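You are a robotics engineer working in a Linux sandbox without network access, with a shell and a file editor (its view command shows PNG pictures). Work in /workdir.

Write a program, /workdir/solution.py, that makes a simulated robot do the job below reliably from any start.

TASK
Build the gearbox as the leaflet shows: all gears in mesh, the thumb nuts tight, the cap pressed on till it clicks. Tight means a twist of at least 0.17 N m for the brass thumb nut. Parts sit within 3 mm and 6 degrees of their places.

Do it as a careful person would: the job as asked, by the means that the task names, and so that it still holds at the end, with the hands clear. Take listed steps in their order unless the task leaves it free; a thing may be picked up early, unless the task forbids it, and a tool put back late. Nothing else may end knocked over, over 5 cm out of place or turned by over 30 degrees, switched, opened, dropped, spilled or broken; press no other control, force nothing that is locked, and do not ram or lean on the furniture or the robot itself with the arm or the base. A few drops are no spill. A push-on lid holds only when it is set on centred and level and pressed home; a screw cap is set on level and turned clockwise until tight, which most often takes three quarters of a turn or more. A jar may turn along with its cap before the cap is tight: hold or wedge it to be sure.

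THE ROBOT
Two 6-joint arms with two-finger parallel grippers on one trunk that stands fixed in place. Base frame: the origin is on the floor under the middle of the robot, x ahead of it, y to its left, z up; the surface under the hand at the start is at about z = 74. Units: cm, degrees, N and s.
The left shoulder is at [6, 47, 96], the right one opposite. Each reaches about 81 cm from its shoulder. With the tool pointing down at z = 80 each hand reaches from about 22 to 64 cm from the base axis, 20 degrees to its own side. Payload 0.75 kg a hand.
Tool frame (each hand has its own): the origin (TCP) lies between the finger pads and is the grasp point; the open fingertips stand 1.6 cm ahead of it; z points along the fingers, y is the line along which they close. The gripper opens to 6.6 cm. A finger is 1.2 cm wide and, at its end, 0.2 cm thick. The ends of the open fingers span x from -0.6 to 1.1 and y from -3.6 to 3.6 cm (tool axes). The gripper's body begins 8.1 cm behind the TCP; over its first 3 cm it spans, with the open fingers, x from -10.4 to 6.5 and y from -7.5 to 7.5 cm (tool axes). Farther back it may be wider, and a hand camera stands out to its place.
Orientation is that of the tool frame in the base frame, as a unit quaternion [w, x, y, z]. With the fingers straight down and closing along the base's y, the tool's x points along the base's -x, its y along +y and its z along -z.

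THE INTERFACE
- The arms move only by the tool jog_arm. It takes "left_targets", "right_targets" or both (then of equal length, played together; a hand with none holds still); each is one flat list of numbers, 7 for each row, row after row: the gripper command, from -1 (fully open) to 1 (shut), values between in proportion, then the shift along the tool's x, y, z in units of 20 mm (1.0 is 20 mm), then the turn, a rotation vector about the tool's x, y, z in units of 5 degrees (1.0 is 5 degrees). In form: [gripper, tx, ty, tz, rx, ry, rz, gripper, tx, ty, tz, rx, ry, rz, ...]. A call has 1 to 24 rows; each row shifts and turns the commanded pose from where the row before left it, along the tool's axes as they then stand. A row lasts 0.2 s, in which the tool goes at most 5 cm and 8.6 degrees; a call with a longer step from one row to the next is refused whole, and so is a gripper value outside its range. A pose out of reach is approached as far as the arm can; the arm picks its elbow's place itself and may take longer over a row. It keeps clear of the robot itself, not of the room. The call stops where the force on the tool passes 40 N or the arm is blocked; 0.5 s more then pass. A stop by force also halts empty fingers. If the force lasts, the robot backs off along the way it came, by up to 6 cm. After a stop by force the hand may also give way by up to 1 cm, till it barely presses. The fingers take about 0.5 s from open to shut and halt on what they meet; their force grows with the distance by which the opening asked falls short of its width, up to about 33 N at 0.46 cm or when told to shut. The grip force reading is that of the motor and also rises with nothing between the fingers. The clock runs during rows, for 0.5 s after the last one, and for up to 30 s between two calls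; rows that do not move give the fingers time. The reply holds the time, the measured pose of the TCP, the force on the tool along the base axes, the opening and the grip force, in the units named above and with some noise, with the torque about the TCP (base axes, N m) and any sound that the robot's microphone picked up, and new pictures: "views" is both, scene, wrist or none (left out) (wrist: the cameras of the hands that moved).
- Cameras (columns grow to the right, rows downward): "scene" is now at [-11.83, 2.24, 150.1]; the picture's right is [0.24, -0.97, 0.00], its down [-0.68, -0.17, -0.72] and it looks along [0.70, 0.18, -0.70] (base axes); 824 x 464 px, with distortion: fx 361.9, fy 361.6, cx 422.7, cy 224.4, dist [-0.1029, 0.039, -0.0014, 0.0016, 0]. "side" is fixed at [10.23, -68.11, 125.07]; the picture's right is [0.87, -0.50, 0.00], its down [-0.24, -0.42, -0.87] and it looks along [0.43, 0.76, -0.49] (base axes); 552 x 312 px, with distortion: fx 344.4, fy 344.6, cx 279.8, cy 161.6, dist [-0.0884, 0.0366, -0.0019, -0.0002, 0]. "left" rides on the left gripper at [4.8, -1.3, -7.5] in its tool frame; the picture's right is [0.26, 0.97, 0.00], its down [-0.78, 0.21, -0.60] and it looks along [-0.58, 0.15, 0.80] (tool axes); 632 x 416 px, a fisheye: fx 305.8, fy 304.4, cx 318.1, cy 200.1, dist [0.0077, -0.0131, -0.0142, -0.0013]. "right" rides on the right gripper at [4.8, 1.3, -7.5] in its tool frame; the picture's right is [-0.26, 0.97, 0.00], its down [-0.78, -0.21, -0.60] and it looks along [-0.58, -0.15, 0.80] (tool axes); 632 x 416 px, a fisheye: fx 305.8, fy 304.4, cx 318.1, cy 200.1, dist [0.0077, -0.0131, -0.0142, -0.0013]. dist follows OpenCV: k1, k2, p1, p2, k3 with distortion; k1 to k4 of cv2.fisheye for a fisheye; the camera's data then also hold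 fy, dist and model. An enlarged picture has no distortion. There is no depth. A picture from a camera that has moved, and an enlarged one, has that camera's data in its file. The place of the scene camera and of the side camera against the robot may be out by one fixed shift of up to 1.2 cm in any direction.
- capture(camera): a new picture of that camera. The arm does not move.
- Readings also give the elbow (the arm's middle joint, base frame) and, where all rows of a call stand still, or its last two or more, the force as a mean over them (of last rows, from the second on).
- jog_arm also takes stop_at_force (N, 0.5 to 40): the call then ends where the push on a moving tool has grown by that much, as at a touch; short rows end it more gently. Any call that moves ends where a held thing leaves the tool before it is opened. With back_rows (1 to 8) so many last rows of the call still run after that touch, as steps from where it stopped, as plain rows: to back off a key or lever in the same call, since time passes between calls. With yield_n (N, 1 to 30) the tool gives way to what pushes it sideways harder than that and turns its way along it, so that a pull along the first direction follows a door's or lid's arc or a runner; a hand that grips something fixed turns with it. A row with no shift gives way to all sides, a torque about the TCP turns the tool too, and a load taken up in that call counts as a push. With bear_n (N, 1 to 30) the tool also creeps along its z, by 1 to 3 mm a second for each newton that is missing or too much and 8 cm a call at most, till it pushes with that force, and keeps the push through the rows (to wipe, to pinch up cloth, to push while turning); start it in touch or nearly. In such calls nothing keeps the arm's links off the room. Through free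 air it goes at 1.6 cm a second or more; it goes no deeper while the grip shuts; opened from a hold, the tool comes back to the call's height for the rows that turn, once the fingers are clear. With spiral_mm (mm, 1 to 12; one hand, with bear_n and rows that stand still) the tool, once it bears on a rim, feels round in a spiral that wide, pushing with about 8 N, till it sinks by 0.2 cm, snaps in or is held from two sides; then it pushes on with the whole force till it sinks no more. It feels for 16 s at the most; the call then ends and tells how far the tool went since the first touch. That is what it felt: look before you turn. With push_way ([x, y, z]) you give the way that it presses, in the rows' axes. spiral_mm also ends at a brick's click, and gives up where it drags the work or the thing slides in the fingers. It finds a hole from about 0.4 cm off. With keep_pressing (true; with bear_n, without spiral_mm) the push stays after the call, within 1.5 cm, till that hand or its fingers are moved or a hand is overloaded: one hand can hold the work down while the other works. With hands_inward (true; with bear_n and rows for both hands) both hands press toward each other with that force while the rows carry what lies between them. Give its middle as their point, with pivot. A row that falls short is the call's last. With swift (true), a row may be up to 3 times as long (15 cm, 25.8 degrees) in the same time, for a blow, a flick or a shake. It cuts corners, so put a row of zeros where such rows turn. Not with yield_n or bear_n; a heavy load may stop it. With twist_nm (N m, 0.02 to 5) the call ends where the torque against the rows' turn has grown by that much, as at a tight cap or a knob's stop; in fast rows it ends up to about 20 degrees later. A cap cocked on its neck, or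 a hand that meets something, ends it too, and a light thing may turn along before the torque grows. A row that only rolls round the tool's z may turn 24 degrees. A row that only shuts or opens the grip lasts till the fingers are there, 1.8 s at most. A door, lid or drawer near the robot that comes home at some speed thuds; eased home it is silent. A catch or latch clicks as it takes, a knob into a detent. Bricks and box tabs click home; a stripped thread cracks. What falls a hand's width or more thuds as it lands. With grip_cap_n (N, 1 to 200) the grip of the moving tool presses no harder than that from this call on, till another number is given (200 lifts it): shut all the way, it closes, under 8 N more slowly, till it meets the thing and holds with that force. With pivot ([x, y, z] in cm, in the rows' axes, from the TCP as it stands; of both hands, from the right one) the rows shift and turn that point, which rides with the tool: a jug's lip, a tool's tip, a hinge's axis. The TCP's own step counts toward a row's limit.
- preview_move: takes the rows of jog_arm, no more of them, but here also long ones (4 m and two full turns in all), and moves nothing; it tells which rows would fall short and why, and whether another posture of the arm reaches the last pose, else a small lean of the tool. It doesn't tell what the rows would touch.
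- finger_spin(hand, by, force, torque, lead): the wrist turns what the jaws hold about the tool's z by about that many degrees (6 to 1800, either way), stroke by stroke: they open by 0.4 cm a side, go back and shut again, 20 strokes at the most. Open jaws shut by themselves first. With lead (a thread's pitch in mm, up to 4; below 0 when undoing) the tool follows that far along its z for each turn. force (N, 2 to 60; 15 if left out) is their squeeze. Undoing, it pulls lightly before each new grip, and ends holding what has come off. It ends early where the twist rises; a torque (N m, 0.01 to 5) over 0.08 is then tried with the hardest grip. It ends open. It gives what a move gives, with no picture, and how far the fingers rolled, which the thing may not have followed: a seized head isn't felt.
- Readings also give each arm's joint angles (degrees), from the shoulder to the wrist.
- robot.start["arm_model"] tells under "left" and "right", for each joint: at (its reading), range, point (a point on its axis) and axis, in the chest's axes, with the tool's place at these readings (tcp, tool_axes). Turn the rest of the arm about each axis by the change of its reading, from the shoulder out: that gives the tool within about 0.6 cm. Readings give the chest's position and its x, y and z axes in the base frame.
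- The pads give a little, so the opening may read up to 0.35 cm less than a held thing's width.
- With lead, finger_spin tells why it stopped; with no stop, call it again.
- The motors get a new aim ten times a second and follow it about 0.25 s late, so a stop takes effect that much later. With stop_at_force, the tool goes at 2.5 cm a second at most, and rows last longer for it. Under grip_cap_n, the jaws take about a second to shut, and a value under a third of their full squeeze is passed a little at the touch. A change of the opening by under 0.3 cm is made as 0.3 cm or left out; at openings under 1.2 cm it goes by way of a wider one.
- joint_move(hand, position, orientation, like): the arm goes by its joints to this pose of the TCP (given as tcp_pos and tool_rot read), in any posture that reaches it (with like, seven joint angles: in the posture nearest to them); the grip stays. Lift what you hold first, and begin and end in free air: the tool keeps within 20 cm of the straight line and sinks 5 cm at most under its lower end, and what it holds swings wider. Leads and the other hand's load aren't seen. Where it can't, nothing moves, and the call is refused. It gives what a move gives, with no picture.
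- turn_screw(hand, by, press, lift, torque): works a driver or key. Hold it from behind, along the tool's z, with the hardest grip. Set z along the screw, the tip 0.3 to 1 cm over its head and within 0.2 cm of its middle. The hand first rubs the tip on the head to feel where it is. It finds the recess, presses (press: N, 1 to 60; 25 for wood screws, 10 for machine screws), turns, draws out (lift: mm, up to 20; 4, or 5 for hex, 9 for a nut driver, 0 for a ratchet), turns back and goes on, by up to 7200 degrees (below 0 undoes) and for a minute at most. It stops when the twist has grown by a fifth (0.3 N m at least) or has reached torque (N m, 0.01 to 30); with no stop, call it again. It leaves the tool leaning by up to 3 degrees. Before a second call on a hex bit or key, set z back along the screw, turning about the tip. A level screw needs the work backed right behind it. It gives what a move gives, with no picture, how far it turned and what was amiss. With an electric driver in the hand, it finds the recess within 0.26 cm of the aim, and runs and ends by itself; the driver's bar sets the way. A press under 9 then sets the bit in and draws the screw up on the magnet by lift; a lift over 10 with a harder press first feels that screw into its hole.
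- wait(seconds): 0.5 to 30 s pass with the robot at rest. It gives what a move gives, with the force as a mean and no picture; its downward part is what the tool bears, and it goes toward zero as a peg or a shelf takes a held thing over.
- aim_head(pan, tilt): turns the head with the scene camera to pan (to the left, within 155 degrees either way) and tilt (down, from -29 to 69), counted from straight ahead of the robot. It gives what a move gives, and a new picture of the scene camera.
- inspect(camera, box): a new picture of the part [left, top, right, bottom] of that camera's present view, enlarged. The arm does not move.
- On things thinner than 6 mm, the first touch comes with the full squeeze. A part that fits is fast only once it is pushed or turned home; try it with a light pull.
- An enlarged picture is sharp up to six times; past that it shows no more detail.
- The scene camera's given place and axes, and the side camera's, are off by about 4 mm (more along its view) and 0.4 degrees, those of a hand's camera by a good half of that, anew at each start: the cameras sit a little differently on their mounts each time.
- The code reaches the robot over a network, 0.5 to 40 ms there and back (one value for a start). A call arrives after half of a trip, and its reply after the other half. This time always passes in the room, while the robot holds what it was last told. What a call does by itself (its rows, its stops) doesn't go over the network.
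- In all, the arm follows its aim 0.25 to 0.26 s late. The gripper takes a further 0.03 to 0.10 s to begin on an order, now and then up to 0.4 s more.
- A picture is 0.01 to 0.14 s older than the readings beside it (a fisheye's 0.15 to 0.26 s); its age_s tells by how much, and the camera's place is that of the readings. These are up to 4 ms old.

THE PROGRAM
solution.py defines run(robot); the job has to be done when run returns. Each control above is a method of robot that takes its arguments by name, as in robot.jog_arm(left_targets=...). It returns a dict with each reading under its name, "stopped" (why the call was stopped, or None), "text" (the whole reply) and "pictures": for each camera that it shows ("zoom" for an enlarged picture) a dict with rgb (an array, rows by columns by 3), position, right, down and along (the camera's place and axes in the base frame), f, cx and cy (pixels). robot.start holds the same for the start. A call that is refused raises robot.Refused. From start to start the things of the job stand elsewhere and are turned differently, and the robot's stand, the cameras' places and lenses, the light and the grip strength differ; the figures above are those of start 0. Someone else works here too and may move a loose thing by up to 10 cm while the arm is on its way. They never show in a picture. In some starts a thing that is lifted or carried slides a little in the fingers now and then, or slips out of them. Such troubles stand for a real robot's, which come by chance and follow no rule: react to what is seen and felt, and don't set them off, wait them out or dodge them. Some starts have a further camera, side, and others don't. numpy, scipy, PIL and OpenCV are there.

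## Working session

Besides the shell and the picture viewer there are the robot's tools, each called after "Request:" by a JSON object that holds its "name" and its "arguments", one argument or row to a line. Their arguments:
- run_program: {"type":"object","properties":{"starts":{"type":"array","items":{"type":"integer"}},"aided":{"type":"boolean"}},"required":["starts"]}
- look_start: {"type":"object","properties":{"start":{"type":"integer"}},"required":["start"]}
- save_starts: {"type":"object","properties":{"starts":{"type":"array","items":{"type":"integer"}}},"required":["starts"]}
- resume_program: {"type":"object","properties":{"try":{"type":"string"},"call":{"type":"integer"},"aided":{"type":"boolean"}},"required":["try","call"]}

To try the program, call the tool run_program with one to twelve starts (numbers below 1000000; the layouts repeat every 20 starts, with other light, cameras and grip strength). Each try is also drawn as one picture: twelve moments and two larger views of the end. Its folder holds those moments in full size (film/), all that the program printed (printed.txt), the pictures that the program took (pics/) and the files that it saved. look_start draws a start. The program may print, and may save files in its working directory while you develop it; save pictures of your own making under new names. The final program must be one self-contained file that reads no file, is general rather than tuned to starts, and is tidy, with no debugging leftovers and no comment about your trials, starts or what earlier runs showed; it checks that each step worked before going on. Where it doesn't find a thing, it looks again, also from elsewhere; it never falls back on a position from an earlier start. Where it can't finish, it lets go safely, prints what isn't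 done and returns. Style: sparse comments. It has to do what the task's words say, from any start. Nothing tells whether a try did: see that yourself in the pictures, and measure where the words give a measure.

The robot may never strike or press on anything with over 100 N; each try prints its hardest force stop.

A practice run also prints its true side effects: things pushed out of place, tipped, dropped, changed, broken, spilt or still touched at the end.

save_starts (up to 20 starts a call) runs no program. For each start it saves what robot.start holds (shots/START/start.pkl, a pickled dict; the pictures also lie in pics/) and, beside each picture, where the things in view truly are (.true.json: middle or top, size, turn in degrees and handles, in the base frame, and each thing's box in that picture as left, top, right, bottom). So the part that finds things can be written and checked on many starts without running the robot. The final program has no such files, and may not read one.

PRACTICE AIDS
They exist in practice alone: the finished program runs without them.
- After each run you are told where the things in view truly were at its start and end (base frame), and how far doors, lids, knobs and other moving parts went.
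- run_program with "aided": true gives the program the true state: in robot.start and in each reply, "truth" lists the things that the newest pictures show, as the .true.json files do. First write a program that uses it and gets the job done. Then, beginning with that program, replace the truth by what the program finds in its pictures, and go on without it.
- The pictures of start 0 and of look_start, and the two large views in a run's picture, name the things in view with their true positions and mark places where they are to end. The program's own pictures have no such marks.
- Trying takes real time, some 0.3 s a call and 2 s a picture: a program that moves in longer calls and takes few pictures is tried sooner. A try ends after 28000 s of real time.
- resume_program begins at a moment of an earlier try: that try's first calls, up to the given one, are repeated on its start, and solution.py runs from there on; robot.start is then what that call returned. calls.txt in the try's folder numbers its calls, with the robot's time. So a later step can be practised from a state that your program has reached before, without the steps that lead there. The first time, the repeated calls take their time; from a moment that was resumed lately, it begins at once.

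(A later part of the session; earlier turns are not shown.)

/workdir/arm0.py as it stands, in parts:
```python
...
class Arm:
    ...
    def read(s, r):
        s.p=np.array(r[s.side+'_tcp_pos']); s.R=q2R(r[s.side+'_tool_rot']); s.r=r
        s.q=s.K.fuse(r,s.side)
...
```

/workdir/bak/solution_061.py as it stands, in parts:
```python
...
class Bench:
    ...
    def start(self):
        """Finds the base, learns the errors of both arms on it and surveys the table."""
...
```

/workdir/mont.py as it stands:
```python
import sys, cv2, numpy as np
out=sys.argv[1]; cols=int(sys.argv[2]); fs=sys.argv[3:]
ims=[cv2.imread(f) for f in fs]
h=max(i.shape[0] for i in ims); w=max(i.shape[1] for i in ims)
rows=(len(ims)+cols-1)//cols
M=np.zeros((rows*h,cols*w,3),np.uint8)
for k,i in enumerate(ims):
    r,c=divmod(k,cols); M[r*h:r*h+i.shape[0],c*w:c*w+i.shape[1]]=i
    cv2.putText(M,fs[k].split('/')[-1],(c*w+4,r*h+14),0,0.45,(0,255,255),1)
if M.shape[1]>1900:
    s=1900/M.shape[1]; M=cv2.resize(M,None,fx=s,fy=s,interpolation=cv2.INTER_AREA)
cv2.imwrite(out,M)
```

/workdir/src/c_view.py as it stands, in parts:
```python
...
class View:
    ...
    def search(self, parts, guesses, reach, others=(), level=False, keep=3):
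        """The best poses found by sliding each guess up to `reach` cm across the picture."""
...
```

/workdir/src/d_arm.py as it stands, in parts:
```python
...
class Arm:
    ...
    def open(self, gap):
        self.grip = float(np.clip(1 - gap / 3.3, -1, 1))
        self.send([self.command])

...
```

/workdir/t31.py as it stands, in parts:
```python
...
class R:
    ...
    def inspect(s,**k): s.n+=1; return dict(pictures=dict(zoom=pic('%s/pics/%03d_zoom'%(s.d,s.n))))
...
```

```bash
cd /workdir; sed -n 174,470p runs/061_start233/calls.txt | awk '{printf "%s:%s:%s ", $1,$2,substr($4,1,3)} NR%12==0{print ""}'; cat src/a_geom.py
```

```text
174:208.3:aim 175:208.3:ins 176:208.4:ins 177:208.5:ins 178:208.6:ins 179:208.6:ins 180:208.7:ins 181:218.8:jog 182:219.4:jog 183:219.5:ins 184:220.7:jog 185:221.4:jog 
186:222.1:jog 187:222.8:jog 188:223.5:jog 189:224.2:jog 190:224.9:jog 191:225.7:jog 192:226.8:jog 193:227.7:jog 194:230.4:jog 195:231.1:jog 196:231.1:ins 197:232.0:jog 
198:232.0:ins 199:233.4:jog 200:234.1:jog 201:235.0:jog 202:235.9:jog 203:236.8:jog 204:237.7:jog 205:238.7:jog 206:239.6:jog 207:240.5:jog 208:241.4:jog 209:242.7:jog 
210:243.4:jog 211:243.4:ins 212:245.1:jog 213:246.4:jog 214:247.3:jog 215:248.0:jog 216:248.7:jog 217:249.4:jog 218:250.1:jog 219:250.8:jog 220:251.5:jog 221:252.2:jog 
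222:253.0:jog 223:253.7:jog 224:254.4:jog 225:255.3:jog 226:256.2:jog 227:257.1:jog 228:258.0:jog 229:258.9:jog 230:259.9:jog 231:260.8:jog 232:261.7:jog 233:262.6:jog 
234:263.5:jog 235:264.4:jog 236:265.3:jog 237:266.2:jog 238:267.5:jog 239:268.2:jog 240:268.2:ins 241:272.5:jog 242:273.2:jog 243:273.2:ins 244:274.4:jog 245:275.1:jog 
246:275.9:jog 247:276.6:jog 248:277.3:jog 249:278.0:jog 250:278.7:jog 251:279.8:jog 252:280.7:jog 253:282.9:jog 254:283.6:jog 255:283.6:ins 256:284.4:jog 257:284.4:ins 
258:285.9:jog 259:286.6:jog 260:287.3:jog 261:288.1:jog 262:288.8:jog 263:289.5:jog 264:290.4:jog 265:291.3:jog 266:292.2:jog 267:293.1:jog 268:294.0:jog 269:294.9:jog 
270:295.9:jog 271:296.8:jog 272:298.1:jog 273:298.8:jog 274:298.8:ins 275:301.9:jog 276:303.2:jog 277:303.9:jog 278:304.6:jog 279:305.4:jog 280:306.3:jog 281:307.4:jog 
282:308.7:jog 283:309.4:jog 284:309.4:ins 285:312.6:jog 286:313.9:jog 287:314.8:jog 288:315.5:jog 289:316.2:jog 290:317.0:jog 291:317.7:jog 292:318.4:jog 293:319.1:jog 
294:319.8:jog 295:320.5:jog 296:321.2:jog 297:322.1:jog 298:322.8:jog 299:323.7:jog 300:325.0:jog 301:325.7:jog 302:325.7:ins 303:328.9:jog 304:330.4:jog 305:331.1:jog 
306:331.9:jog 307:332.6:jog 308:333.3:jog 309:334.0:jog 310:334.7:jog 311:335.4:jog 312:336.1:jog 313:336.8:jog 314:337.6:jog 315:338.3:jog 316:339.0:jog 317:339.7:jog 
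318:340.4:jog 319:341.3:jog 320:342.2:jog 321:343.1:jog 322:344.1:jog 323:345.0:jog 324:345.9:jog 325:346.8:jog 326:347.7:jog 327:348.6:jog 328:349.5:jog 329:350.4:jog 
330:351.4:jog 331:352.3:jog 332:353.6:jog 333:354.3:jog 334:354.3:ins 335:358.0:jog 336:358.8:jog 337:358.8:ins 338:360.0:jog 339:360.7:jog 340:361.4:jog 341:362.1:jog 
342:362.8:jog 343:363.5:jog 344:364.2:jog 345:364.9:jog 346:365.7:jog 347:366.4:jog 348:367.5:jog 349:368.4:jog 350:370.9:jog 351:371.6:jog 352:371.6:ins 353:372.5:jog 
354:372.5:ins 355:374.2:jog 356:375.1:jog 357:375.8:jog 358:376.5:jog 359:377.2:jog 360:377.9:jog 361:378.6:jog 362:379.4:jog 363:380.5:jog 364:381.4:jog 365:382.3:jog 
366:383.2:jog 367:384.1:jog 368:385.0:jog 369:386.0:jog 370:386.9:jog 371:387.8:jog 372:389.1:jog 373:389.8:jog 374:389.8:ins 375:391.8:jog 376:393.1:jog 377:394.0:jog 
378:394.7:jog 379:395.4:jog 380:396.1:jog 381:396.9:jog 382:397.6:jog 383:398.3:jog 384:399.0:jog 385:399.7:jog 386:400.6:jog 387:401.5:jog 388:402.4:jog 389:403.3:jog 
390:404.2:jog 391:405.2:jog 392:406.1:jog 393:407.0:jog 394:407.9:jog 395:408.8:jog 396:409.7:jog 397:411.1:jog 398:411.8:jog 399:411.8:ins 400:415.7:jog 401:416.4:jog 
402:416.4:ins 403:417.8:jog 404:418.5:jog 405:419.2:jog 406:419.9:jog 407:420.7:jog 408:421.4:jog 409:422.1:jog 410:422.8:jog 411:423.9:jog 412:424.8:jog 413:427.4:jog 
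414:428.2:jog 415:428.2:ins 416:429.0:jog 417:429.0:ins 418:430.6:jog 419:431.3:jog 420:432.0:jog 421:432.8:jog 422:433.5:jog 423:434.2:jog 424:434.9:jog 425:435.6:jog 
426:436.3:jog 427:437.2:jog 428:438.1:jog 429:439.0:jog 430:439.9:jog 431:440.9:jog 432:441.8:jog 433:442.7:jog 434:443.4:jog 435:444.7:jog 436:445.4:jog 437:445.4:ins 
438:449.1:joi 439:450.1:jog 440:451.6:jog 441:455.7:jog 442:456.5:joi 443:457.5:aim 444:457.5:ins 445:457.6:ins 446:457.7:ins 447:457.8:ins 448:457.8:ins 449:457.9:ins 
450:466.7:jog 451:467.4:jog 452:467.4:ins 453:471.1:jog 454:471.8:jog 455:472.5:jog 456:473.2:jog 457:473.9:jog 458:474.6:jog 459:475.4:jog 460:476.1:jog 461:476.8:jog 
462:477.9:jog 463:478.6:joi 464:479.5:jog 465:480.4:jog 466:481.9:jog 467:486.1:jog 468:486.9:joi 469:487.9:aim 470:487.9:ins """Builds the planetary gearbox: bearings, ring, planets, sun, cover, thumb nuts, crank, cap.

Units are cm, degrees and N. A pose is a 4 x 4 matrix; a part's origin is the middle of its foot.
"""
from collections import namedtuple
from contextlib import suppress
from functools import lru_cache
from itertools import product

import cv2
import numpy as np
from scipy.spatial import ConvexHull, cKDTree
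from scipy.spatial.transform import Rotation

X, Y, Z = np.eye(3)
TIP = 1.6
Fit = namedtuple('Fit', 'T support information')


def rot(v):
    return cv2.Rodrigues(np.radians(np.asarray(v, float)))[0]


def rotvec(R):
    return np.degrees(Rotation.from_matrix(R[:3, :3]).as_rotvec())


def pose(p=(0, 0, 0), R=None, yaw=0.0):
    T = np.eye(4)
    T[:3, :3] = rot(Z * yaw) if R is None else R
    T[:3, 3] = p
    return T


def inv(T):
    return pose(-T[:3, :3].T @ T[:3, 3], T[:3, :3].T)


def apply(T, P):
    return np.asarray(P, float) @ T[:3, :3].T + T[:3, 3]


def nudge(d):
    return pose(d[:3], rot(d[3:]))


def offset(T):
    return np.r_[T[:3, 3], rotvec(T)]


def difference(A, B):
    """The shift and turn from B to A, along the base's axes."""
    return np.r_[A[:3, 3] - B[:3, 3], rotvec(A[:3, :3] @ B[:3, :3].T)]


def yaw_of(T):
    return np.degrees(np.arctan2(T[1, 0] - T[0, 1], T[0, 0] + T[1, 1]))


def tilt_of(T):
    return np.degrees(np.arccos(np.clip(T[2, 2], -1, 1)))


def settled(T):
    """The pose set upright, unless it leans clearly."""
    return T if tilt_of(T) > 5 else pose(T[:3, 3], yaw=yaw_of(T))


def wrap(a, period=360.0):
    return (a + period / 2) % period - period / 2


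def heading(a):
    return np.array([np.cos(np.radians(a)), np.sin(np.radians(a)), 0.0])


def bearing_of(v):
    return np.degrees(np.arctan2(v[1], v[0]))


def norm(v):
    return float(np.linalg.norm(v))


def polar(r, a):
    a = np.radians(a)
    return np.stack([r * np.cos(a), r * np.sin(a)], -1)


def circle(r, centre=(0, 0), n=36):
    return polar(r, np.arange(n) * 360 / n) + centre[:2]


def box(x0, x1, y0, y1):
    return np.array([[x0, y0], [x1, y0], [x1, y1], [x0, y1]], float)


def repeated(points, n):
    return np.vstack([np.asarray(points, float) @ rot(Z * 360 * k / n)[:2, :2].T for k in range(n)])


def mirrored(half):
    """An outline's half at y <= 0, followed by its mirror image."""
    half = np.asarray(half, float)
    return np.vstack([half, half[::-1] * [1, -1]])


class Layer:
    """Outlines (the first is the outer one) drawn out from z0 to z1.

    `edges` names those that show in pictures: top, bottom, sides."""
    CELL = 0.025

    def __init__(self, z0, z1, edges, *outlines):
        self.z0, self.z1, self.edges, self.outlines = z0, z1, edges, outlines
        self.corner = outlines[0].min(0) - 4 * self.CELL
        w, h = ((outlines[0].max(0) - self.corner) / self.CELL + 5).astype(int)
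        grid = np.zeros((h, w), np.uint8)
        cv2.fillPoly(grid, [np.int32((o - self.corner) / self.CELL * 16) for o in outlines], 1, shift=4)
        self.grid = cv2.erode(grid, np.ones((3, 3), np.uint8)) > 0

    def hides(self, P, eye):
        d = eye - P
        dz = np.where(np.abs(d[:, 2]) < 1e-6, 1e-6, d[:, 2])
        a, b = (self.z0 + 0.015 - P[:, 2]) / dz, (self.z1 - 0.015 - P[:, 2]) / dz
        lo, hi = np.maximum(np.minimum(a, b), 0), np.minimum(np.maximum(a, b), 1)
        hidden = np.zeros(len(P), bool)
        k = np.nonzero(hi > lo)[0]
        t = lo[k, None] + (hi - lo)[k, None] * np.linspace(0, 1, 14)
        cell = np.rint((P[k, None, :2] + t[..., None] * d[k, None, :2] - self.corner) / self.CELL).astype(int)
        h, w = self.grid.shape
        hidden[k] = self.grid[cell[..., 1].clip(0, h - 1), cell[..., 0].clip(0, w - 1)].any(1)
        return hidden


class Shape:
    """A rigid thing made of layers, with points and tangents along the edges of all but the first `blank` ones."""

    def __init__(self, step, *layers, blank=0):
        self.step, self.layers, self.drawn = step, layers, layers[blank:]
        self.height = max(layer.z1 for layer in layers)
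        self.corners = np.array([np.r_[p, z] for layer in layers for p in layer.outlines[0] for z in (layer.z0, layer.z1)])
        middle, self.radius = cv2.minEnclosingCircle(np.float32(self.corners[:, :2]))
        self.middle = np.r_[middle, 0]
        points, tangents = [np.zeros((0, 3))], [np.zeros((0, 3))]
        for layer in self.drawn:
            for outline in layer.outlines:
                d = np.roll(outline, -1, 0) - outline
                length = np.hypot(*d.T)
                n = np.maximum(1, np.rint(length / step)).astype(int)
                i = np.repeat(np.arange(len(outline)), n)
                share = (np.arange(len(i)) - np.repeat(np.cumsum(n) - n, n) + 0.5) / n[i]
                for letter, z in (('t', layer.z1), ('b', layer.z0)):
                    if letter in layer.edges:
                        points.append(np.c_[outline[i] + share[:, None] * d[i], np.full(len(i), z)])
                        tangents.append(np.c_[d[i] / length[i, None], np.zeros(len(i))])
        self.points, self.tangents = np.vstack(points), np.vstack(tangents)

    def edges(self, eye):
        points, tangents = [self.points], [self.tangents]
        for layer in self.drawn:
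            if 's' in layer.edges:
                outline = layer.outlines[0]
                d, e = np.roll(outline, -1, 0) - outline, eye[:2] - outline
                facing = d[:, 0] * e[:, 1] - d[:, 1] * e[:, 0] < 0
                n = max(2, int((layer.z1 - layer.z0) / self.step))
                z = layer.z0 + (layer.z1 - layer.z0) * (np.arange(n) + 0.5) / n
                for corner in outline[facing != np.roll(facing, 1)]:
                    points.append(np.c_[np.tile(corner, (n, 1)), z])
                    tangents.append(np.tile(Z, (n, 1)))
        return np.vstack(points), np.vstack(tangents)

    def hides(self, P, eye):
        hidden = np.zeros(len(P), bool)
        for layer in self.layers:
            hidden |= layer.hides(P, eye)
        return hidden


class Solid:
    """The convex hull of some corners."""

    def __init__(self, corners):
        self.corners, self.hull = np.asarray(corners, float), ConvexHull(corners)
        self.planes = self.hull.equations

    def distance(self, P):
        return (P @ self.planes[:, :3].T + self.planes[:, 3]).max(1)

    def edges(self, eye):
        facing = self.planes[:, :3] @ eye + self.planes[:, 3] > 0
        ends = np.array([self.corners[np.delete(self.hull.simplices[i], k)] for i in np.nonzero(facing)[0]
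                         for k in range(3) if not facing[self.hull.neighbors[i, k]]])
        d = ends[:, 1] - ends[:, 0]
        share = np.linspace(0.04, 0.96, 24)[:, None, None]
        return (ends[:, 0] + share * d).reshape(-1, 3), np.tile(d / np.linalg.norm(d, axis=1)[:, None], (24, 1))

    def hides(self, P, eye):
        return P[:, 2] < TIP - 3.5
```

```bash
cd /workdir
cat > solution.py <<'EOF'
import numpy as np, cv2
def run(robot):
    for s in ('left','right'): print(s, robot.start[s+'_tcp_pos'], robot.start[s+'_tool_rot'], robot.start[s+'_finger_gap'], robot.start[s+'_contact_force'])
    s=min(('left','right'), key=lambda s: robot.start[s+'_tcp_pos'][2])
    r=robot.capture(camera=s)
    for t in r.get('truth') or []:
        if 'bearing' in t['name'] or 'base' in t['name']: print(t['name'],t['centre'],t['yaw'],t['tilt'])
    r=robot.inspect(camera=s, box=[200,120,440,360])
    cv2.imwrite('zoom.png', r['pictures']['zoom']['rgb'][:,:,::-1])
EOF
```

```text
(no output)
```

Request:
{"name": "resume_program", "arguments": {
  "try": "061_start233",
  "call": 417,
  "aided": true
}}

```text
start 233: the program ran to its end; ended at 429 s after 2 calls; force stops 0; side effects: gb bearing3 is still touched; picture: runs/062_start233/film.png
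truly, at the start (base frame, cm): gearbox base middle [53.1, 8.0, 76.9], turned -81.0 degrees; skate bearing middle [29.3, -3.8, 75.5], turned -90.0 degrees; skate bearing middle [29.3, -9.2, 75.5], turned -90.0 degrees; skate bearing middle [29.2, -14.6, 75.5], turned -90.0 degrees; skate bearing middle [29.2, -20.0, 75.5], turned -90.0 degrees; ring gear middle [52.8, 25.9, 74.6], turned -89.0 degrees; planet gear middle [31.8, 31.2, 75.1], turned -86.0 degrees; planet gear middle [54.9, 37.2, 75.1], turned -22.0 degrees; planet gear middle [32.5, 23.3, 75.1], turned 107.0 degrees; sun gear middle [42.2, 28.9, 77.6], turned -82.0 degrees; three-armed cover middle [55.0, -12.1, 75.1], turned 10.0 degrees; hand crank middle [33.5, 13.7, 75.7], turned -73.0 degrees; brass thumb nut middle [36.5, -1.6, 74.8], turned -99.0 degrees; brass thumb nut middle [44.4, -20.5, 74.8], turned -172.0 degrees; brass thumb nut middle [37.3, -7.9, 74.8], turned 51.0 degrees; shaft cap middle [39.4, 12.0, 74.7], turned -112.0 degrees
truly, at the end (base frame, cm): gearbox base middle [39.7, -0.3, 76.9], turned -80.0 degrees; skate bearing middle [38.7, -5.1, 75.7], turned -141.0 degrees; skate bearing middle [37.7, 1.1, 75.7], turned -95.0 degrees; skate bearing middle [43.5, -1.1, 75.7], turned -95.0 degrees; skate bearing middle [39.6, -2.1, 79.2], turned -125.0 degrees; ring gear middle [52.8, 25.9, 74.6], turned -89.0 degrees; planet gear middle [31.8, 31.2, 75.1], turned -86.0 degrees; planet gear middle [54.9, 37.2, 75.1], turned -22.0 degrees; planet gear middle [32.5, 23.3, 75.1], turned 107.0 degrees; sun gear middle [42.2, 28.9, 77.6], turned -82.0 degrees; three-armed cover middle [55.0, -12.1, 75.1], turned 10.0 degrees; hand crank middle [33.5, 13.7, 75.7], turned -73.0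 degrees; brass thumb nut middle [41.8, -13.2, 74.8], turned -117.0 degrees; brass thumb nut middle [44.4, -20.5, 74.8], turned -172.0 degrees; brass thumb nut middle [36.7, -17.3, 74.8], turned 52.0 degrees; shaft cap middle [40.1, 17.6, 74.7], turned -126.0 degrees
left [19.18, 38.69, 105.71] [-0.002, 0.0, 0.998, -0.061] 2.23 [-0.1, -0.1, 0.5]
right [40.02, -2.26, 80.25] [0.043, -0.059, 0.997, -0.017] 2.04 [-11.6, -15.3, 0.7]
gearbox base [39.7, -0.3, 76.9] -80.0 0
skate bearing [38.7, -5.1, 75.7] -141.0 0
skate bearing [37.7, 1.1, 75.7] -95.0 1
skate bearing [43.5, -1.1, 75.7] -95.0 0
skate bearing [39.6, -2.1, 79.2] -125.0 1
```

Request:
{"name": "resume_program", "arguments": {
  "try": "061_start233",
  "call": 426,
  "aided": true
}}

```text
start 233: the program ran to its end; ended at 436 s after 2 calls; force stops 0; side effects: gb bearing3 is still touched; picture: runs/063_start233/film.png
truly, at the start (base frame, cm): gearbox base middle [53.1, 8.0, 76.9], turned -81.0 degrees; skate bearing middle [29.3, -3.8, 75.5], turned -90.0 degrees; skate bearing middle [29.3, -9.2, 75.5], turned -90.0 degrees; skate bearing middle [29.2, -14.6, 75.5], turned -90.0 degrees; skate bearing middle [29.2, -20.0, 75.5], turned -90.0 degrees; ring gear middle [52.8, 25.9, 74.6], turned -89.0 degrees; planet gear middle [31.8, 31.2, 75.1], turned -86.0 degrees; planet gear middle [54.9, 37.2, 75.1], turned -22.0 degrees; planet gear middle [32.5, 23.3, 75.1], turned 107.0 degrees; sun gear middle [42.2, 28.9, 77.6], turned -82.0 degrees; three-armed cover middle [55.0, -12.1, 75.1], turned 10.0 degrees; hand crank middle [33.5, 13.7, 75.7], turned -73.0 degrees; brass thumb nut middle [36.5, -1.6, 74.8], turned -99.0 degrees; brass thumb nut middle [44.4, -20.5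, 74.8], turned -172.0 degrees; brass thumb nut middle [37.3, -7.9, 74.8], turned 51.0 degrees; shaft cap middle [39.4, 12.0, 74.7], turned -112.0 degrees
truly, at the end (base frame, cm): gearbox base middle [39.7, -0.3, 76.9], turned -80.0 degrees; skate bearing middle [38.7, -5.1, 75.7], turned -141.0 degrees; skate bearing middle [37.7, 1.1, 75.7], turned -95.0 degrees; skate bearing middle [43.5, -1.1, 75.7], turned -95.0 degrees; skate bearing middle [40.0, -1.5, 77.3], turned -125.0 degrees; ring gear middle [52.8, 25.9, 74.6], turned -89.0 degrees; planet gear middle [31.8, 31.2, 75.1], turned -86.0 degrees; planet gear middle [54.9, 37.2, 75.1], turned -22.0 degrees; planet gear middle [32.5, 23.3, 75.1], turned 107.0 degrees; sun gear middle [42.2, 28.9, 77.6], turned -82.0 degrees; three-armed cover middle [55.0, -12.1, 75.1], turned 10.0 degrees; hand crank middle [33.5, 13.7, 75.7], turned -73.0 degrees; brass thumb nut middle [41.8, -13.2, 74.8], turned -117.0 degrees; brass thumb nut middle [44.4, -20.5, 74.8], turned -172.0 degrees; brass thumb nut middle [36.7, -17.3, 74.8], turned 52.0 degrees; shaft cap middle [40.1, 17.6, 74.7], turned -126.0 degrees
left [19.16, 38.71, 105.71] [-0.002, 0.0, 0.998, -0.061] 2.23 [0.5, 0.1, -0.5]
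right [40.41, -1.74, 78.37] [0.041, -0.061, 0.997, -0.018] 2.04 [-7.8, -10.2, 1.9]
gearbox base [39.7, -0.3, 76.9] -80.0 0
skate bearing [38.7, -5.1, 75.7] -141.0 0
skate bearing [37.7, 1.1, 75.7] -95.0 1
skate bearing [43.5, -1.1, 75.7] -95.0 0
skate bearing [40.0, -1.5, 77.3] -125.0 1
```

Request:
{"name": "resume_program", "arguments": {
  "try": "061_start233",
  "call": 433,
  "aided": true
}}

```text
start 233: the program ran to its end; ended at 443 s after 2 calls; force stops 0; side effects: gb bearing3 is still touched; picture: runs/064_start233/film.png
truly, at the start (base frame, cm): gearbox base middle [53.1, 8.0, 76.9], turned -81.0 degrees; skate bearing middle [29.3, -3.8, 75.5], turned -90.0 degrees; skate bearing middle [29.3, -9.2, 75.5], turned -90.0 degrees; skate bearing middle [29.2, -14.6, 75.5], turned -90.0 degrees; skate bearing middle [29.2, -20.0, 75.5], turned -90.0 degrees; ring gear middle [52.8, 25.9, 74.6], turned -89.0 degrees; planet gear middle [31.8, 31.2, 75.1], turned -86.0 degrees; planet gear middle [54.9, 37.2, 75.1], turned -22.0 degrees; planet gear middle [32.5, 23.3, 75.1], turned 107.0 degrees; sun gear middle [42.2, 28.9, 77.6], turned -82.0 degrees; three-armed cover middle [55.0, -12.1, 75.1], turned 10.0 degrees; hand crank middle [33.5, 13.7, 75.7], turned -73.0 degrees; brass thumb nut middle [36.5, -1.6, 74.8], turned -99.0 degrees; brass thumb nut middle [44.4, -20.5, 74.8], turned -172.0 degrees; brass thumb nut middle [37.3, -7.9, 74.8], turned 51.0 degrees; shaft cap middle [39.4, 12.0, 74.7], turned -112.0 degrees
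truly, at the end (base frame, cm): gearbox base middle [39.7, -0.3, 76.9], turned -80.0 degrees; skate bearing middle [38.7, -5.1, 75.7], turned -141.0 degrees; skate bearing middle [37.7, 1.1, 75.7], turned -95.0 degrees; skate bearing middle [43.5, -1.1, 75.7], turned -95.0 degrees; skate bearing middle [40.3, -1.1, 77.5], turned -125.0 degrees; ring gear middle [52.8, 25.9, 74.6], turned -89.0 degrees; planet gear middle [31.8, 31.2, 75.1], turned -86.0 degrees; planet gear middle [54.9, 37.2, 75.1], turned -22.0 degrees; planet gear middle [32.5, 23.3, 75.1], turned 107.0 degrees; sun gear middle [42.2, 28.9, 77.6], turned -82.0 degrees; three-armed cover middle [55.0, -12.1, 75.1], turned 10.0 degrees; hand crank middle [33.5, 13.7, 75.7], turned -73.0 degrees; brass thumb nut middle [41.8, -13.2, 74.8], turned -117.0 degrees; brass thumb nut middle [44.4, -20.5, 74.8], turned -172.0 degrees; brass thumb nut middle [36.7, -17.3, 74.8], turned 52.0 degrees; shaft cap middle [40.1, 17.6, 74.7], turned -126.0 degrees
left [19.16, 38.71, 105.71] [-0.002, 0.0, 0.998, -0.061] 2.23 [0.5, 0.1, -0.5]
right [40.68, -1.35, 78.23] [0.053, -0.061, 0.997, -0.004] 2.06 [-12.1, -15.7, 0.9]
gearbox base [39.7, -0.3, 76.9] -80.0 0
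skate bearing [38.7, -5.1, 75.7] -141.0 0
skate bearing [37.7, 1.1, 75.7] -95.0 1
skate bearing [43.5, -1.1, 75.7] -95.0 0
skate bearing [40.3, -1.1, 77.5] -125.0 2
```

Request:
{"name": "resume_program", "arguments": {
  "try": "061_start233",
  "call": 437,
  "aided": true
}}

```text
start 233: the program ran to its end; ended at 445 s after 2 calls; force stops 0; side effects: none; picture: runs/065_start233/film.png
truly, at the start (base frame, cm): gearbox base middle [53.1, 8.0, 76.9], turned -81.0 degrees; skate bearing middle [29.3, -3.8, 75.5], turned -90.0 degrees; skate bearing middle [29.3, -9.2, 75.5], turned -90.0 degrees; skate bearing middle [29.2, -14.6, 75.5], turned -90.0 degrees; skate bearing middle [29.2, -20.0, 75.5], turned -90.0 degrees; ring gear middle [52.8, 25.9, 74.6], turned -89.0 degrees; planet gear middle [31.8, 31.2, 75.1], turned -86.0 degrees; planet gear middle [54.9, 37.2, 75.1], turned -22.0 degrees; planet gear middle [32.5, 23.3, 75.1], turned 107.0 degrees; sun gear middle [42.2, 28.9, 77.6], turned -82.0 degrees; three-armed cover middle [55.0, -12.1, 75.1], turned 10.0 degrees; hand crank middle [33.5, 13.7, 75.7], turned -73.0 degrees; brass thumb nut middle [36.5, -1.6, 74.8], turned -99.0 degrees; brass thumb nut middle [44.4, -20.5, 74.8], turned -172.0 degrees; brass thumb nut middle [37.3, -7.9, 74.8], turned 51.0 degrees; shaft cap middle [39.4, 12.0, 74.7], turned -112.0 degrees
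truly, at the end (base frame, cm): gearbox base middle [39.7, -0.3, 76.9], turned -80.0 degrees; skate bearing middle [38.7, -5.1, 75.7], turned -141.0 degrees; skate bearing middle [37.7, 1.1, 75.7], turned -95.0 degrees; skate bearing middle [43.5, -1.1, 75.7], turned -95.0 degrees; skate bearing middle [40.3, -0.8, 76.3], turned -139.0 degrees; ring gear middle [52.8, 25.9, 74.6], turned -89.0 degrees; planet gear middle [31.8, 31.2, 75.1], turned -86.0 degrees; planet gear middle [54.9, 37.2, 75.1], turned -22.0 degrees; planet gear middle [32.5, 23.3, 75.1], turned 107.0 degrees; sun gear middle [42.2, 28.9, 77.6], turned -82.0 degrees; three-armed cover middle [55.0, -12.1, 75.1], turned 10.0 degrees; hand crank middle [33.5, 13.7, 75.7], turned -73.0 degrees; brass thumb nut middle [41.8, -13.2, 74.8], turned -117.0 degrees; brass thumb nut middle [44.4, -20.5, 74.8], turned -172.0 degrees; brass thumb nut middle [36.7, -17.3, 74.8], turned 52.0 degrees; shaft cap middle [40.1, 17.6, 74.7], turned -126.0 degrees
left [19.18, 38.69, 105.71] [-0.002, 0.0, 0.998, -0.061] 2.23 [-0.1, -0.1, 0.5]
right [40.69, -1.23, 82.35] [0.055, -0.061, 0.997, -0.001] 3.04 [-1.8, -1.1, -6.2]
gearbox base [39.7, -0.3, 76.9] -80.0 0
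skate bearing [38.7, -5.1, 75.7] -141.0 0
skate bearing [37.7, 1.1, 75.7] -95.0 1
skate bearing [43.5, -1.1, 75.7] -95.0 0
skate bearing [40.3, -0.8, 76.3] -139.0 58
```

```bash
cd /workdir; ls runs/062_start233 runs/065_start233 runs/065_start233/pics; python3 mont.py v/p233.png 2 runs/062_start233/zoom.png runs/063_start233/zoom.png runs/064_start233/zoom.png runs/065_start233/zoom.png; nproc; uptime
```

```text
runs/062_start233:
calls.txt
film
film.png
pics
printed.txt
solution.py
zoom.png

runs/065_start233:
calls.txt
film
film.png
pics
printed.txt
solution.py
zoom.png

runs/065_start233/pics:
483_zoom.json
483_zoom.png
484_right.json
484_right.png
485_zoom.json
485_zoom.png
2
 22:29:42 up 25 min,  0 users,  load average: 0.00, 0.06, 0.16
```

View /workdir/v/p233.png

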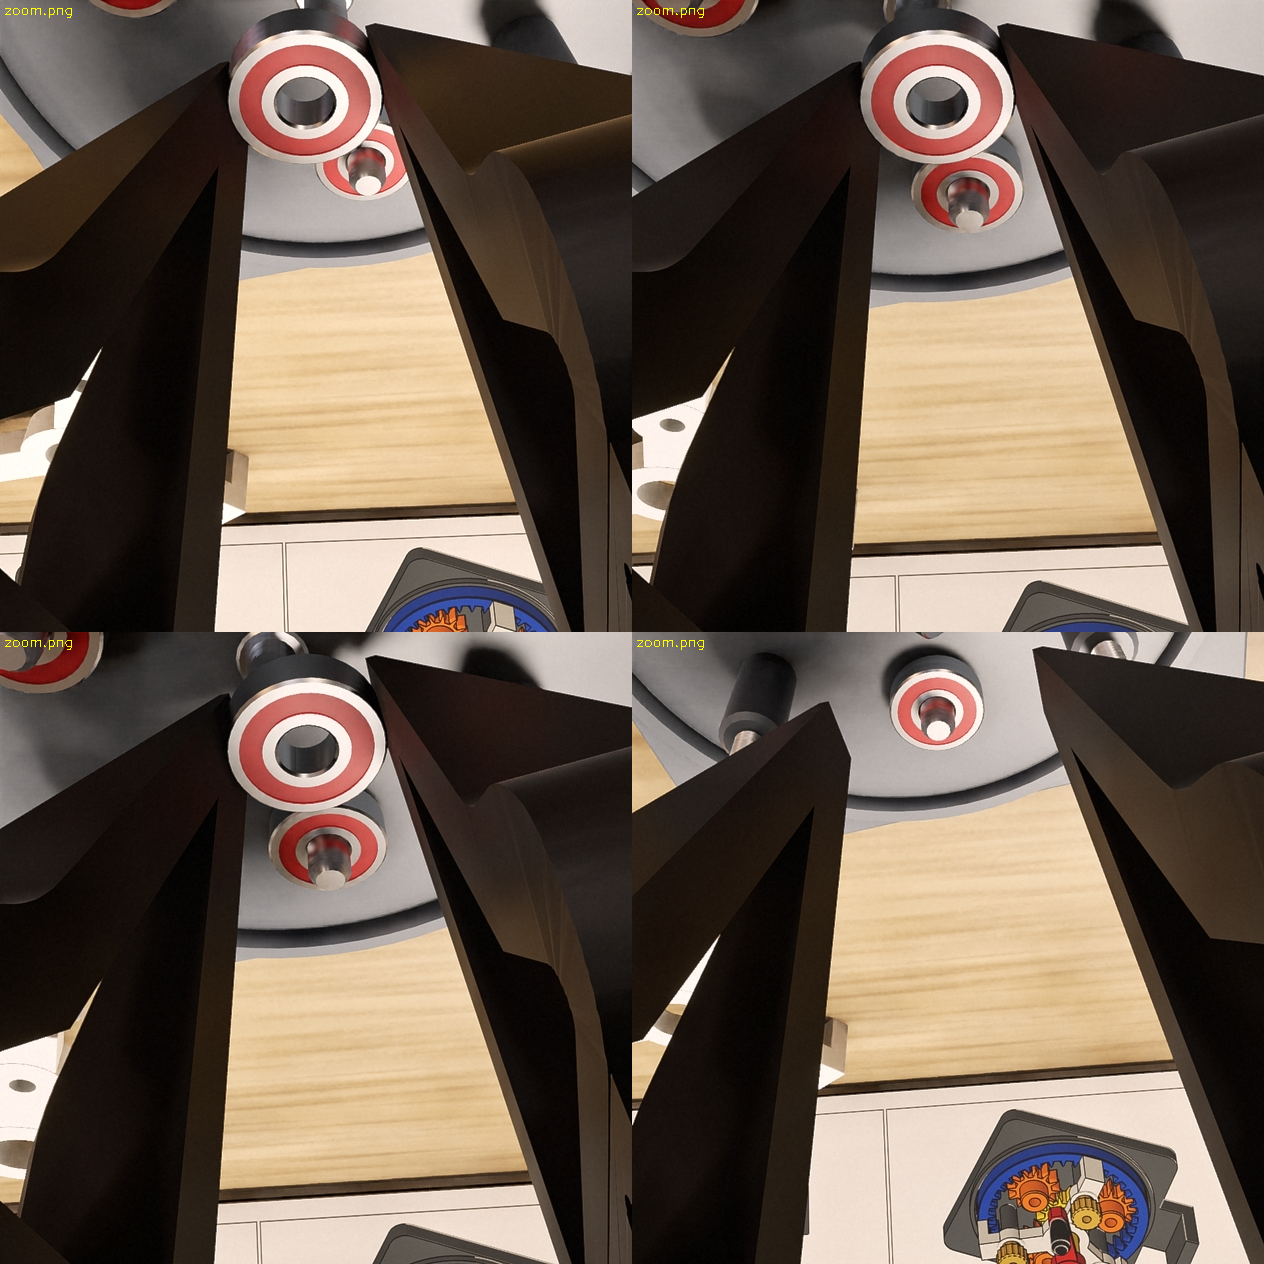

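```bash
cd /workdir; cp bak/solution_061.py solution.py; ls runs/*/log.txt | wc -l; ls runs/*/log.txt | awk -F/ '{print substr($2,1,3)}' | uniq -c | tr '\n' ' '; ls runs/043_start180 | head -30; df -h . | tail -1; cat ed.py; cat body_fresh.py; cat body_drop.py; cat dev.py | head -40
```

```text
108
      1 019       1 021       1 023       1 024       1 025       1 026       1 027       1 028       1 029       1 030       1 031       1 032       1 033       1 034       1 035       1 036       1 037       6 038      12 039      12 040      12 041      12 042      12 043       6 044       1 045       1 046       1 047       1 048       1 049       1 050       1 051       1 052       3 054       2 055       4 056       1 059       1 060 calls.txt
cp_0156_base.pkl
cp_0216_bearing.pkl
cp_0282_bearing.pkl
cp_0357_bearing.pkl
cp_0406_bearing.pkl
cp_0439_ring.pkl
cp_0469_planet.pkl
cp_0507_planet.pkl
cp_0539_planet.pkl
cp_0568_sun.pkl
cp_0608_cover.pkl
cp_0729_nut.pkl
cp_0845_nut.pkl
cp_0956_nut.pkl
cp_0997_crank.pkl
cp_1057_cap.pkl
film.png
log.txt
printed.txt
s
solution.py
/dev/vda        252G   13G   69G  16% /
def sub(f,a,b):
    f='/workdir/src/'+f if '/' not in f else f
    s=open(f).read(); assert s.count(a)==1,(f,a,s.count(a)); open(f,'w').write(s.replace(a,b))
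_run=run
def final(robot):
    robot.aim_head(pan=0,tilt=55)
    for t in DBG['truth'] or []: log('  END',t['name'],t['centre'],t['yaw'],'tilt',t['tilt'],t['foot_top_z'])
def run(robot):
    robot=Spy(robot)
    if robot.start['t']<1:
        try: _run(robot)
        except Exception:
            import traceback; log('CRASH',traceback.format_exc()); print('CRASH',traceback.format_exc()[-200:])
        return final(robot)
_run=run
def run(robot):
    robot=Spy(robot); job=Job(robot); rng=np.random.default_rng(int(abs(robot.start['left_tcp_pos'][0])*100))
    def drop(kind):
        part=min([p for p in job.loose if p.kind==kind],key=lambda p:min(a.distance(p.place) for a in job.arms))
        options=[(cost+job.plan(part,t).cost,job.plan(part,t)) for cost,t in job.free_spots(part,job.rig.base[:3,3],count=3)]
        plan=min(options,key=cheapest)[1]; arm=plan.arm
        job.pick(part,plan)
        T=pose(rng.uniform(4,7)*Z)@plan.target@inv(arm.held)
        job.travel(arm,T)
        arm.move(pose(T[:3,3],rot(heading(rng.uniform(0,360))*(22 if kind!='cap' else 32))@T[:3,:3]))
        arm.open(arm.gap+1.5); arm.shut()
    def recover(kind):
        if job.load: raise Setback('a held thing left the tool')
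        parts=[p for p in job.loose if p.kind==kind]
        if len(parts)<COUNTS[kind]: raise Setback('no %s is to be seen'%kind)
        part=min(parts,key=lambda p:norm(p.place-last))
        job.set_upright(part)
        plan=job.plan(part,[part.T]); log('PLAN',plan.cost)
        job.travel(plan.arm,pose(4.5*Z)@part.T@plan.hand) if plan.arm is job.busy else None
        log('UPRIGHT'); truth_near(kind,part.place)
    try:
        job.attempt(job.start)
        kinds=['nut','sun','crank','nut','cap','crank','nut']
        for kind in kinds:
            log('=====',kind)
            try:
                drop(kind); last=job.busy.tool[:3,3]
                job.attempt(recover,kind)
            except Setback as e: log('FAILED',e); job.withdraw(); job.survey()
            except ValueError as e: log('FAILED',e)
        job.withdraw()
    except Exception:
        import traceback; log('CRASH',traceback.format_exc()); print('CRASH',traceback.format_exc()[-300:])
import pickle, json, glob, sys, os, time
for f in [f[9:] for f in sorted(glob.glob('/workdir/src/*.py'))]: exec(open('/workdir/'+f).read())
np.set_printoptions(suppress=True,linewidth=200,precision=2)
def loadpic(f):
    if f.endswith('.pkl'): p=pickle.load(open(f,'rb'))[0]
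    else:
        p=json.load(open(f[:-4]+'.json')); p['rgb']=cv2.imread(f)[:,:,::-1].copy()
    return View(p['rgb'],p['f'],(p['cx'],p['cy']),camera_pose(p))
def darkmask(v):
    m=np.uint8(cv2.GaussianBlur(v.rgb,(0,0),2).max(2)<48)
    m=cv2.morphologyEx(m,cv2.MORPH_OPEN,np.ones((9,9),np.uint8))
    n,l,st,_=cv2.connectedComponentsWithStats(m)
    for i in range(1,n):
        if st[i,4]>8000: v.masked|=np.uint8(l==i)
    v.masked=cv2.dilate(v.masked,np.ones((15,15),np.uint8))
def draw(v,parts,T,others=(),im=None,s=1,col=None):
    if im is None: im=cv2.resize(v.rgb[:,:,::-1],None,fx=s,fy=s,interpolation=cv2.INTER_CUBIC).copy()
    P,D=v.visible(parts,T,others)
    if len(P)==0: return im
    uv,n=v.normals(P,D,T); m,st=v.nearest_edges(uv,n,2)
    for (u,w),a,b in zip(uv,m,st):
        cv2.circle(im,(int(((u+.5)*s-.5)*16),int(((w+.5)*s-.5)*16)),16,col or ((0,255,0) if abs(a)<1 and b>.4 else (255,0,255)),-1,cv2.LINE_AA,4)
    return im
def tile(ims,cols,out,maxw=1900):
    h=max(i.shape[0] for i in ims); w=max(i.shape[1] for i in ims); rows=(len(ims)+cols-1)//cols
    M=np.zeros((rows*h,cols*w,3),np.uint8)
    for k,i in enumerate(ims):
        r,c=divmod(k,cols); M[r*h:r*h+i.shape[0],c*w:c*w+i.shape[1]]=i
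    if M.shape[1]>maxw: M=cv2.resize(M,None,fx=maxw/M.shape[1],fy=maxw/M.shape[1],interpolation=cv2.INTER_AREA)
    cv2.imwrite(out,M)
KIND={'gearbox base':'base','skate bearing':'bearing','ring gear':'ring','planet gear':'planet','sun gear':'sun','three-armed cover':'cover','hand crank':'crank','brass thumb nut':'nut','shaft cap':'cap'}
def true_pose(t):
    k=KIND[t['name']]; p=np.r_[t['centre'][:2],t['foot_top_z'][0]]
    if k=='base': p=p+1.4*heading(t['yaw'])
    if k=='crank': p=p-2.25*heading(t['yaw'])
    if k=='cover': return k,pose(p-1.3*heading(t['yaw']-90),yaw=t['yaw']-90)
    return k,pose(p,yaw=t['yaw'])
I4=np.eye(4)
def loadpk(f):
    d,T=pickle.load(open(f,'rb')); v=View(cv2.imdecode(d['rgb'],1),d['f'],d['centre'],d['T'])
```

```bash
cd /workdir; cat > st11.py <<'EOF'
import re,glob,numpy as np,collections
out=collections.defaultdict(list)
for f in sorted(glob.glob('runs/04[1-3]*/log.txt')):
    L=open(f).read().split('\n'); kind=None; last=None; ins=False
    for l in L:
        m=re.search(r' hand (\w+)',l)
        if m: kind=m.group(1); ins=True; last=None
        m=re.search(r'lower ([\d.]+) \[([^\]]*)\]',l)
        if m and ins: last=(float(m.group(1)),np.array(m.group(2).split(),float))
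        if 'NOT IN' in l and last: out[kind].append((f[5:17],'NOTIN',last,None)); last=None; ins=False
        m=re.search(r'measure (\w+) ([\d.]+) \[([^\]]*)\]',l)
        if m and ins and last and m.group(1)==kind:
            out[kind].append((f[5:17],'in',last,np.array(m.group(3).split(),float))); ins=False; last=None
for k in ('bearing','nut','cap'):
    rel=dict(bearing=.55,nut=.55,cap=.3)[k]
    a=np.array([[r[2][1][2]/10+rel,np.hypot(*r[2][1][:2])/10,r[3][2],r[2][0]] for r in out[k] if r[1]=='in'])
    print(k,len(a),'notin',sum(r[1]=='NOTIN' for r in out[k]))
    print(' over pct',np.percentile(a[:,0],[5,25,50,75,90,97,100]).round(2)); print(' beside',np.percentile(a[:,1],[50,75,90,97,100]).round(2)); print(' lift',np.percentile(a[:,2],[5,25,50,75,90,97,100]).round(2)); print(' lift-over',np.percentile(a[:,2]-a[:,0],[5,25,50,75,90,97,100]).round(2))
    print([(round(r[2][1][2]/10+rel,2),round(np.hypot(*r[2][1][:2])/10,2),r[2][0]) for r in out[k] if r[1]=='NOTIN'])
EOF
python3 st11.py; ls runs/043_start180/s | head -5
```

```text
bearing 87 notin 25
 over pct [0.42 0.55 0.63 0.73 0.81 0.86 0.94]
 beside [0.15 0.18 0.21 0.26 0.34]
 lift [0.59 0.7  0.8  0.88 0.94 0.97 1.01]
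 lift-over [-0.02  0.07  0.14  0.2   0.31  0.43  0.54]
[(np.float64(0.94), np.float64(0.27), 0.0), (np.float64(0.61), np.float64(0.28), 9.0), (np.float64(1.48), np.float64(0.43), 0.0), (np.float64(1.48), np.float64(0.38), 0.0), (np.float64(1.47), np.float64(0.29), 3.0), (np.float64(1.37), np.float64(0.28), 9.0), (np.float64(1.34), np.float64(0.11), 9.0), (np.float64(1.33), np.float64(0.23), 9.0), (np.float64(1.33), np.float64(0.26), 9.0), (np.float64(1.39), np.float64(0.34), 0.0), (np.float64(1.32), np.float64(0.28), 9.0), (np.float64(1.33), np.float64(0.22), 9.0), (np.float64(1.33), np.float64(0.17), 9.0), (np.float64(1.31), np.float64(0.02), 9.0), (np.float64(1.29), np.float64(0.08), 9.0), (np.float64(1.31), np.float64(0.12), 9.0), (np.float64(0.41), np.float64(0.29), 9.0), (np.float64(0.94), np.float64(0.29), 3.0), (np.float64(0.97), np.float64(0.26), 3.0), (np.float64(0.54), np.float64(0.28), 3.0), (np.float64(0.73), np.float64(0.27), 3.0), (np.float64(1.2), np.float64(0.31), 9.0), (np.float64(1.21), np.float64(0.33), 9.0), (np.float64(1.22), np.float64(0.22), 9.0), (np.float64(1.26), np.float64(0.29), 9.0)]
nut 59 notin 0
 over pct [0.55 0.59 0.61 0.63 0.63 0.64 0.65]
 beside [0.08 0.1  0.15 0.17 0.22]
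 lift [0.58 0.6  0.63 0.66 0.68 0.73 0.76]
 lift-over [-0.03 -0.    0.03  0.05  0.08  0.14  0.17]
[]
cap 19 notin 0
 over pct [0.13 0.19 0.22 0.29 0.35 0.37 0.37]
 beside [0.12 0.17 0.2  0.21 0.22]
 lift [0.12 0.16 0.17 0.19 0.21 0.22 0.23]
 lift-over [-0.21 -0.11 -0.04 -0.    0.02  0.03  0.03]
[]
0051_spot.jpg
0051_spot.pk
0064_hand.jpg
0064_hand.pk
0076_spot.jpg
```

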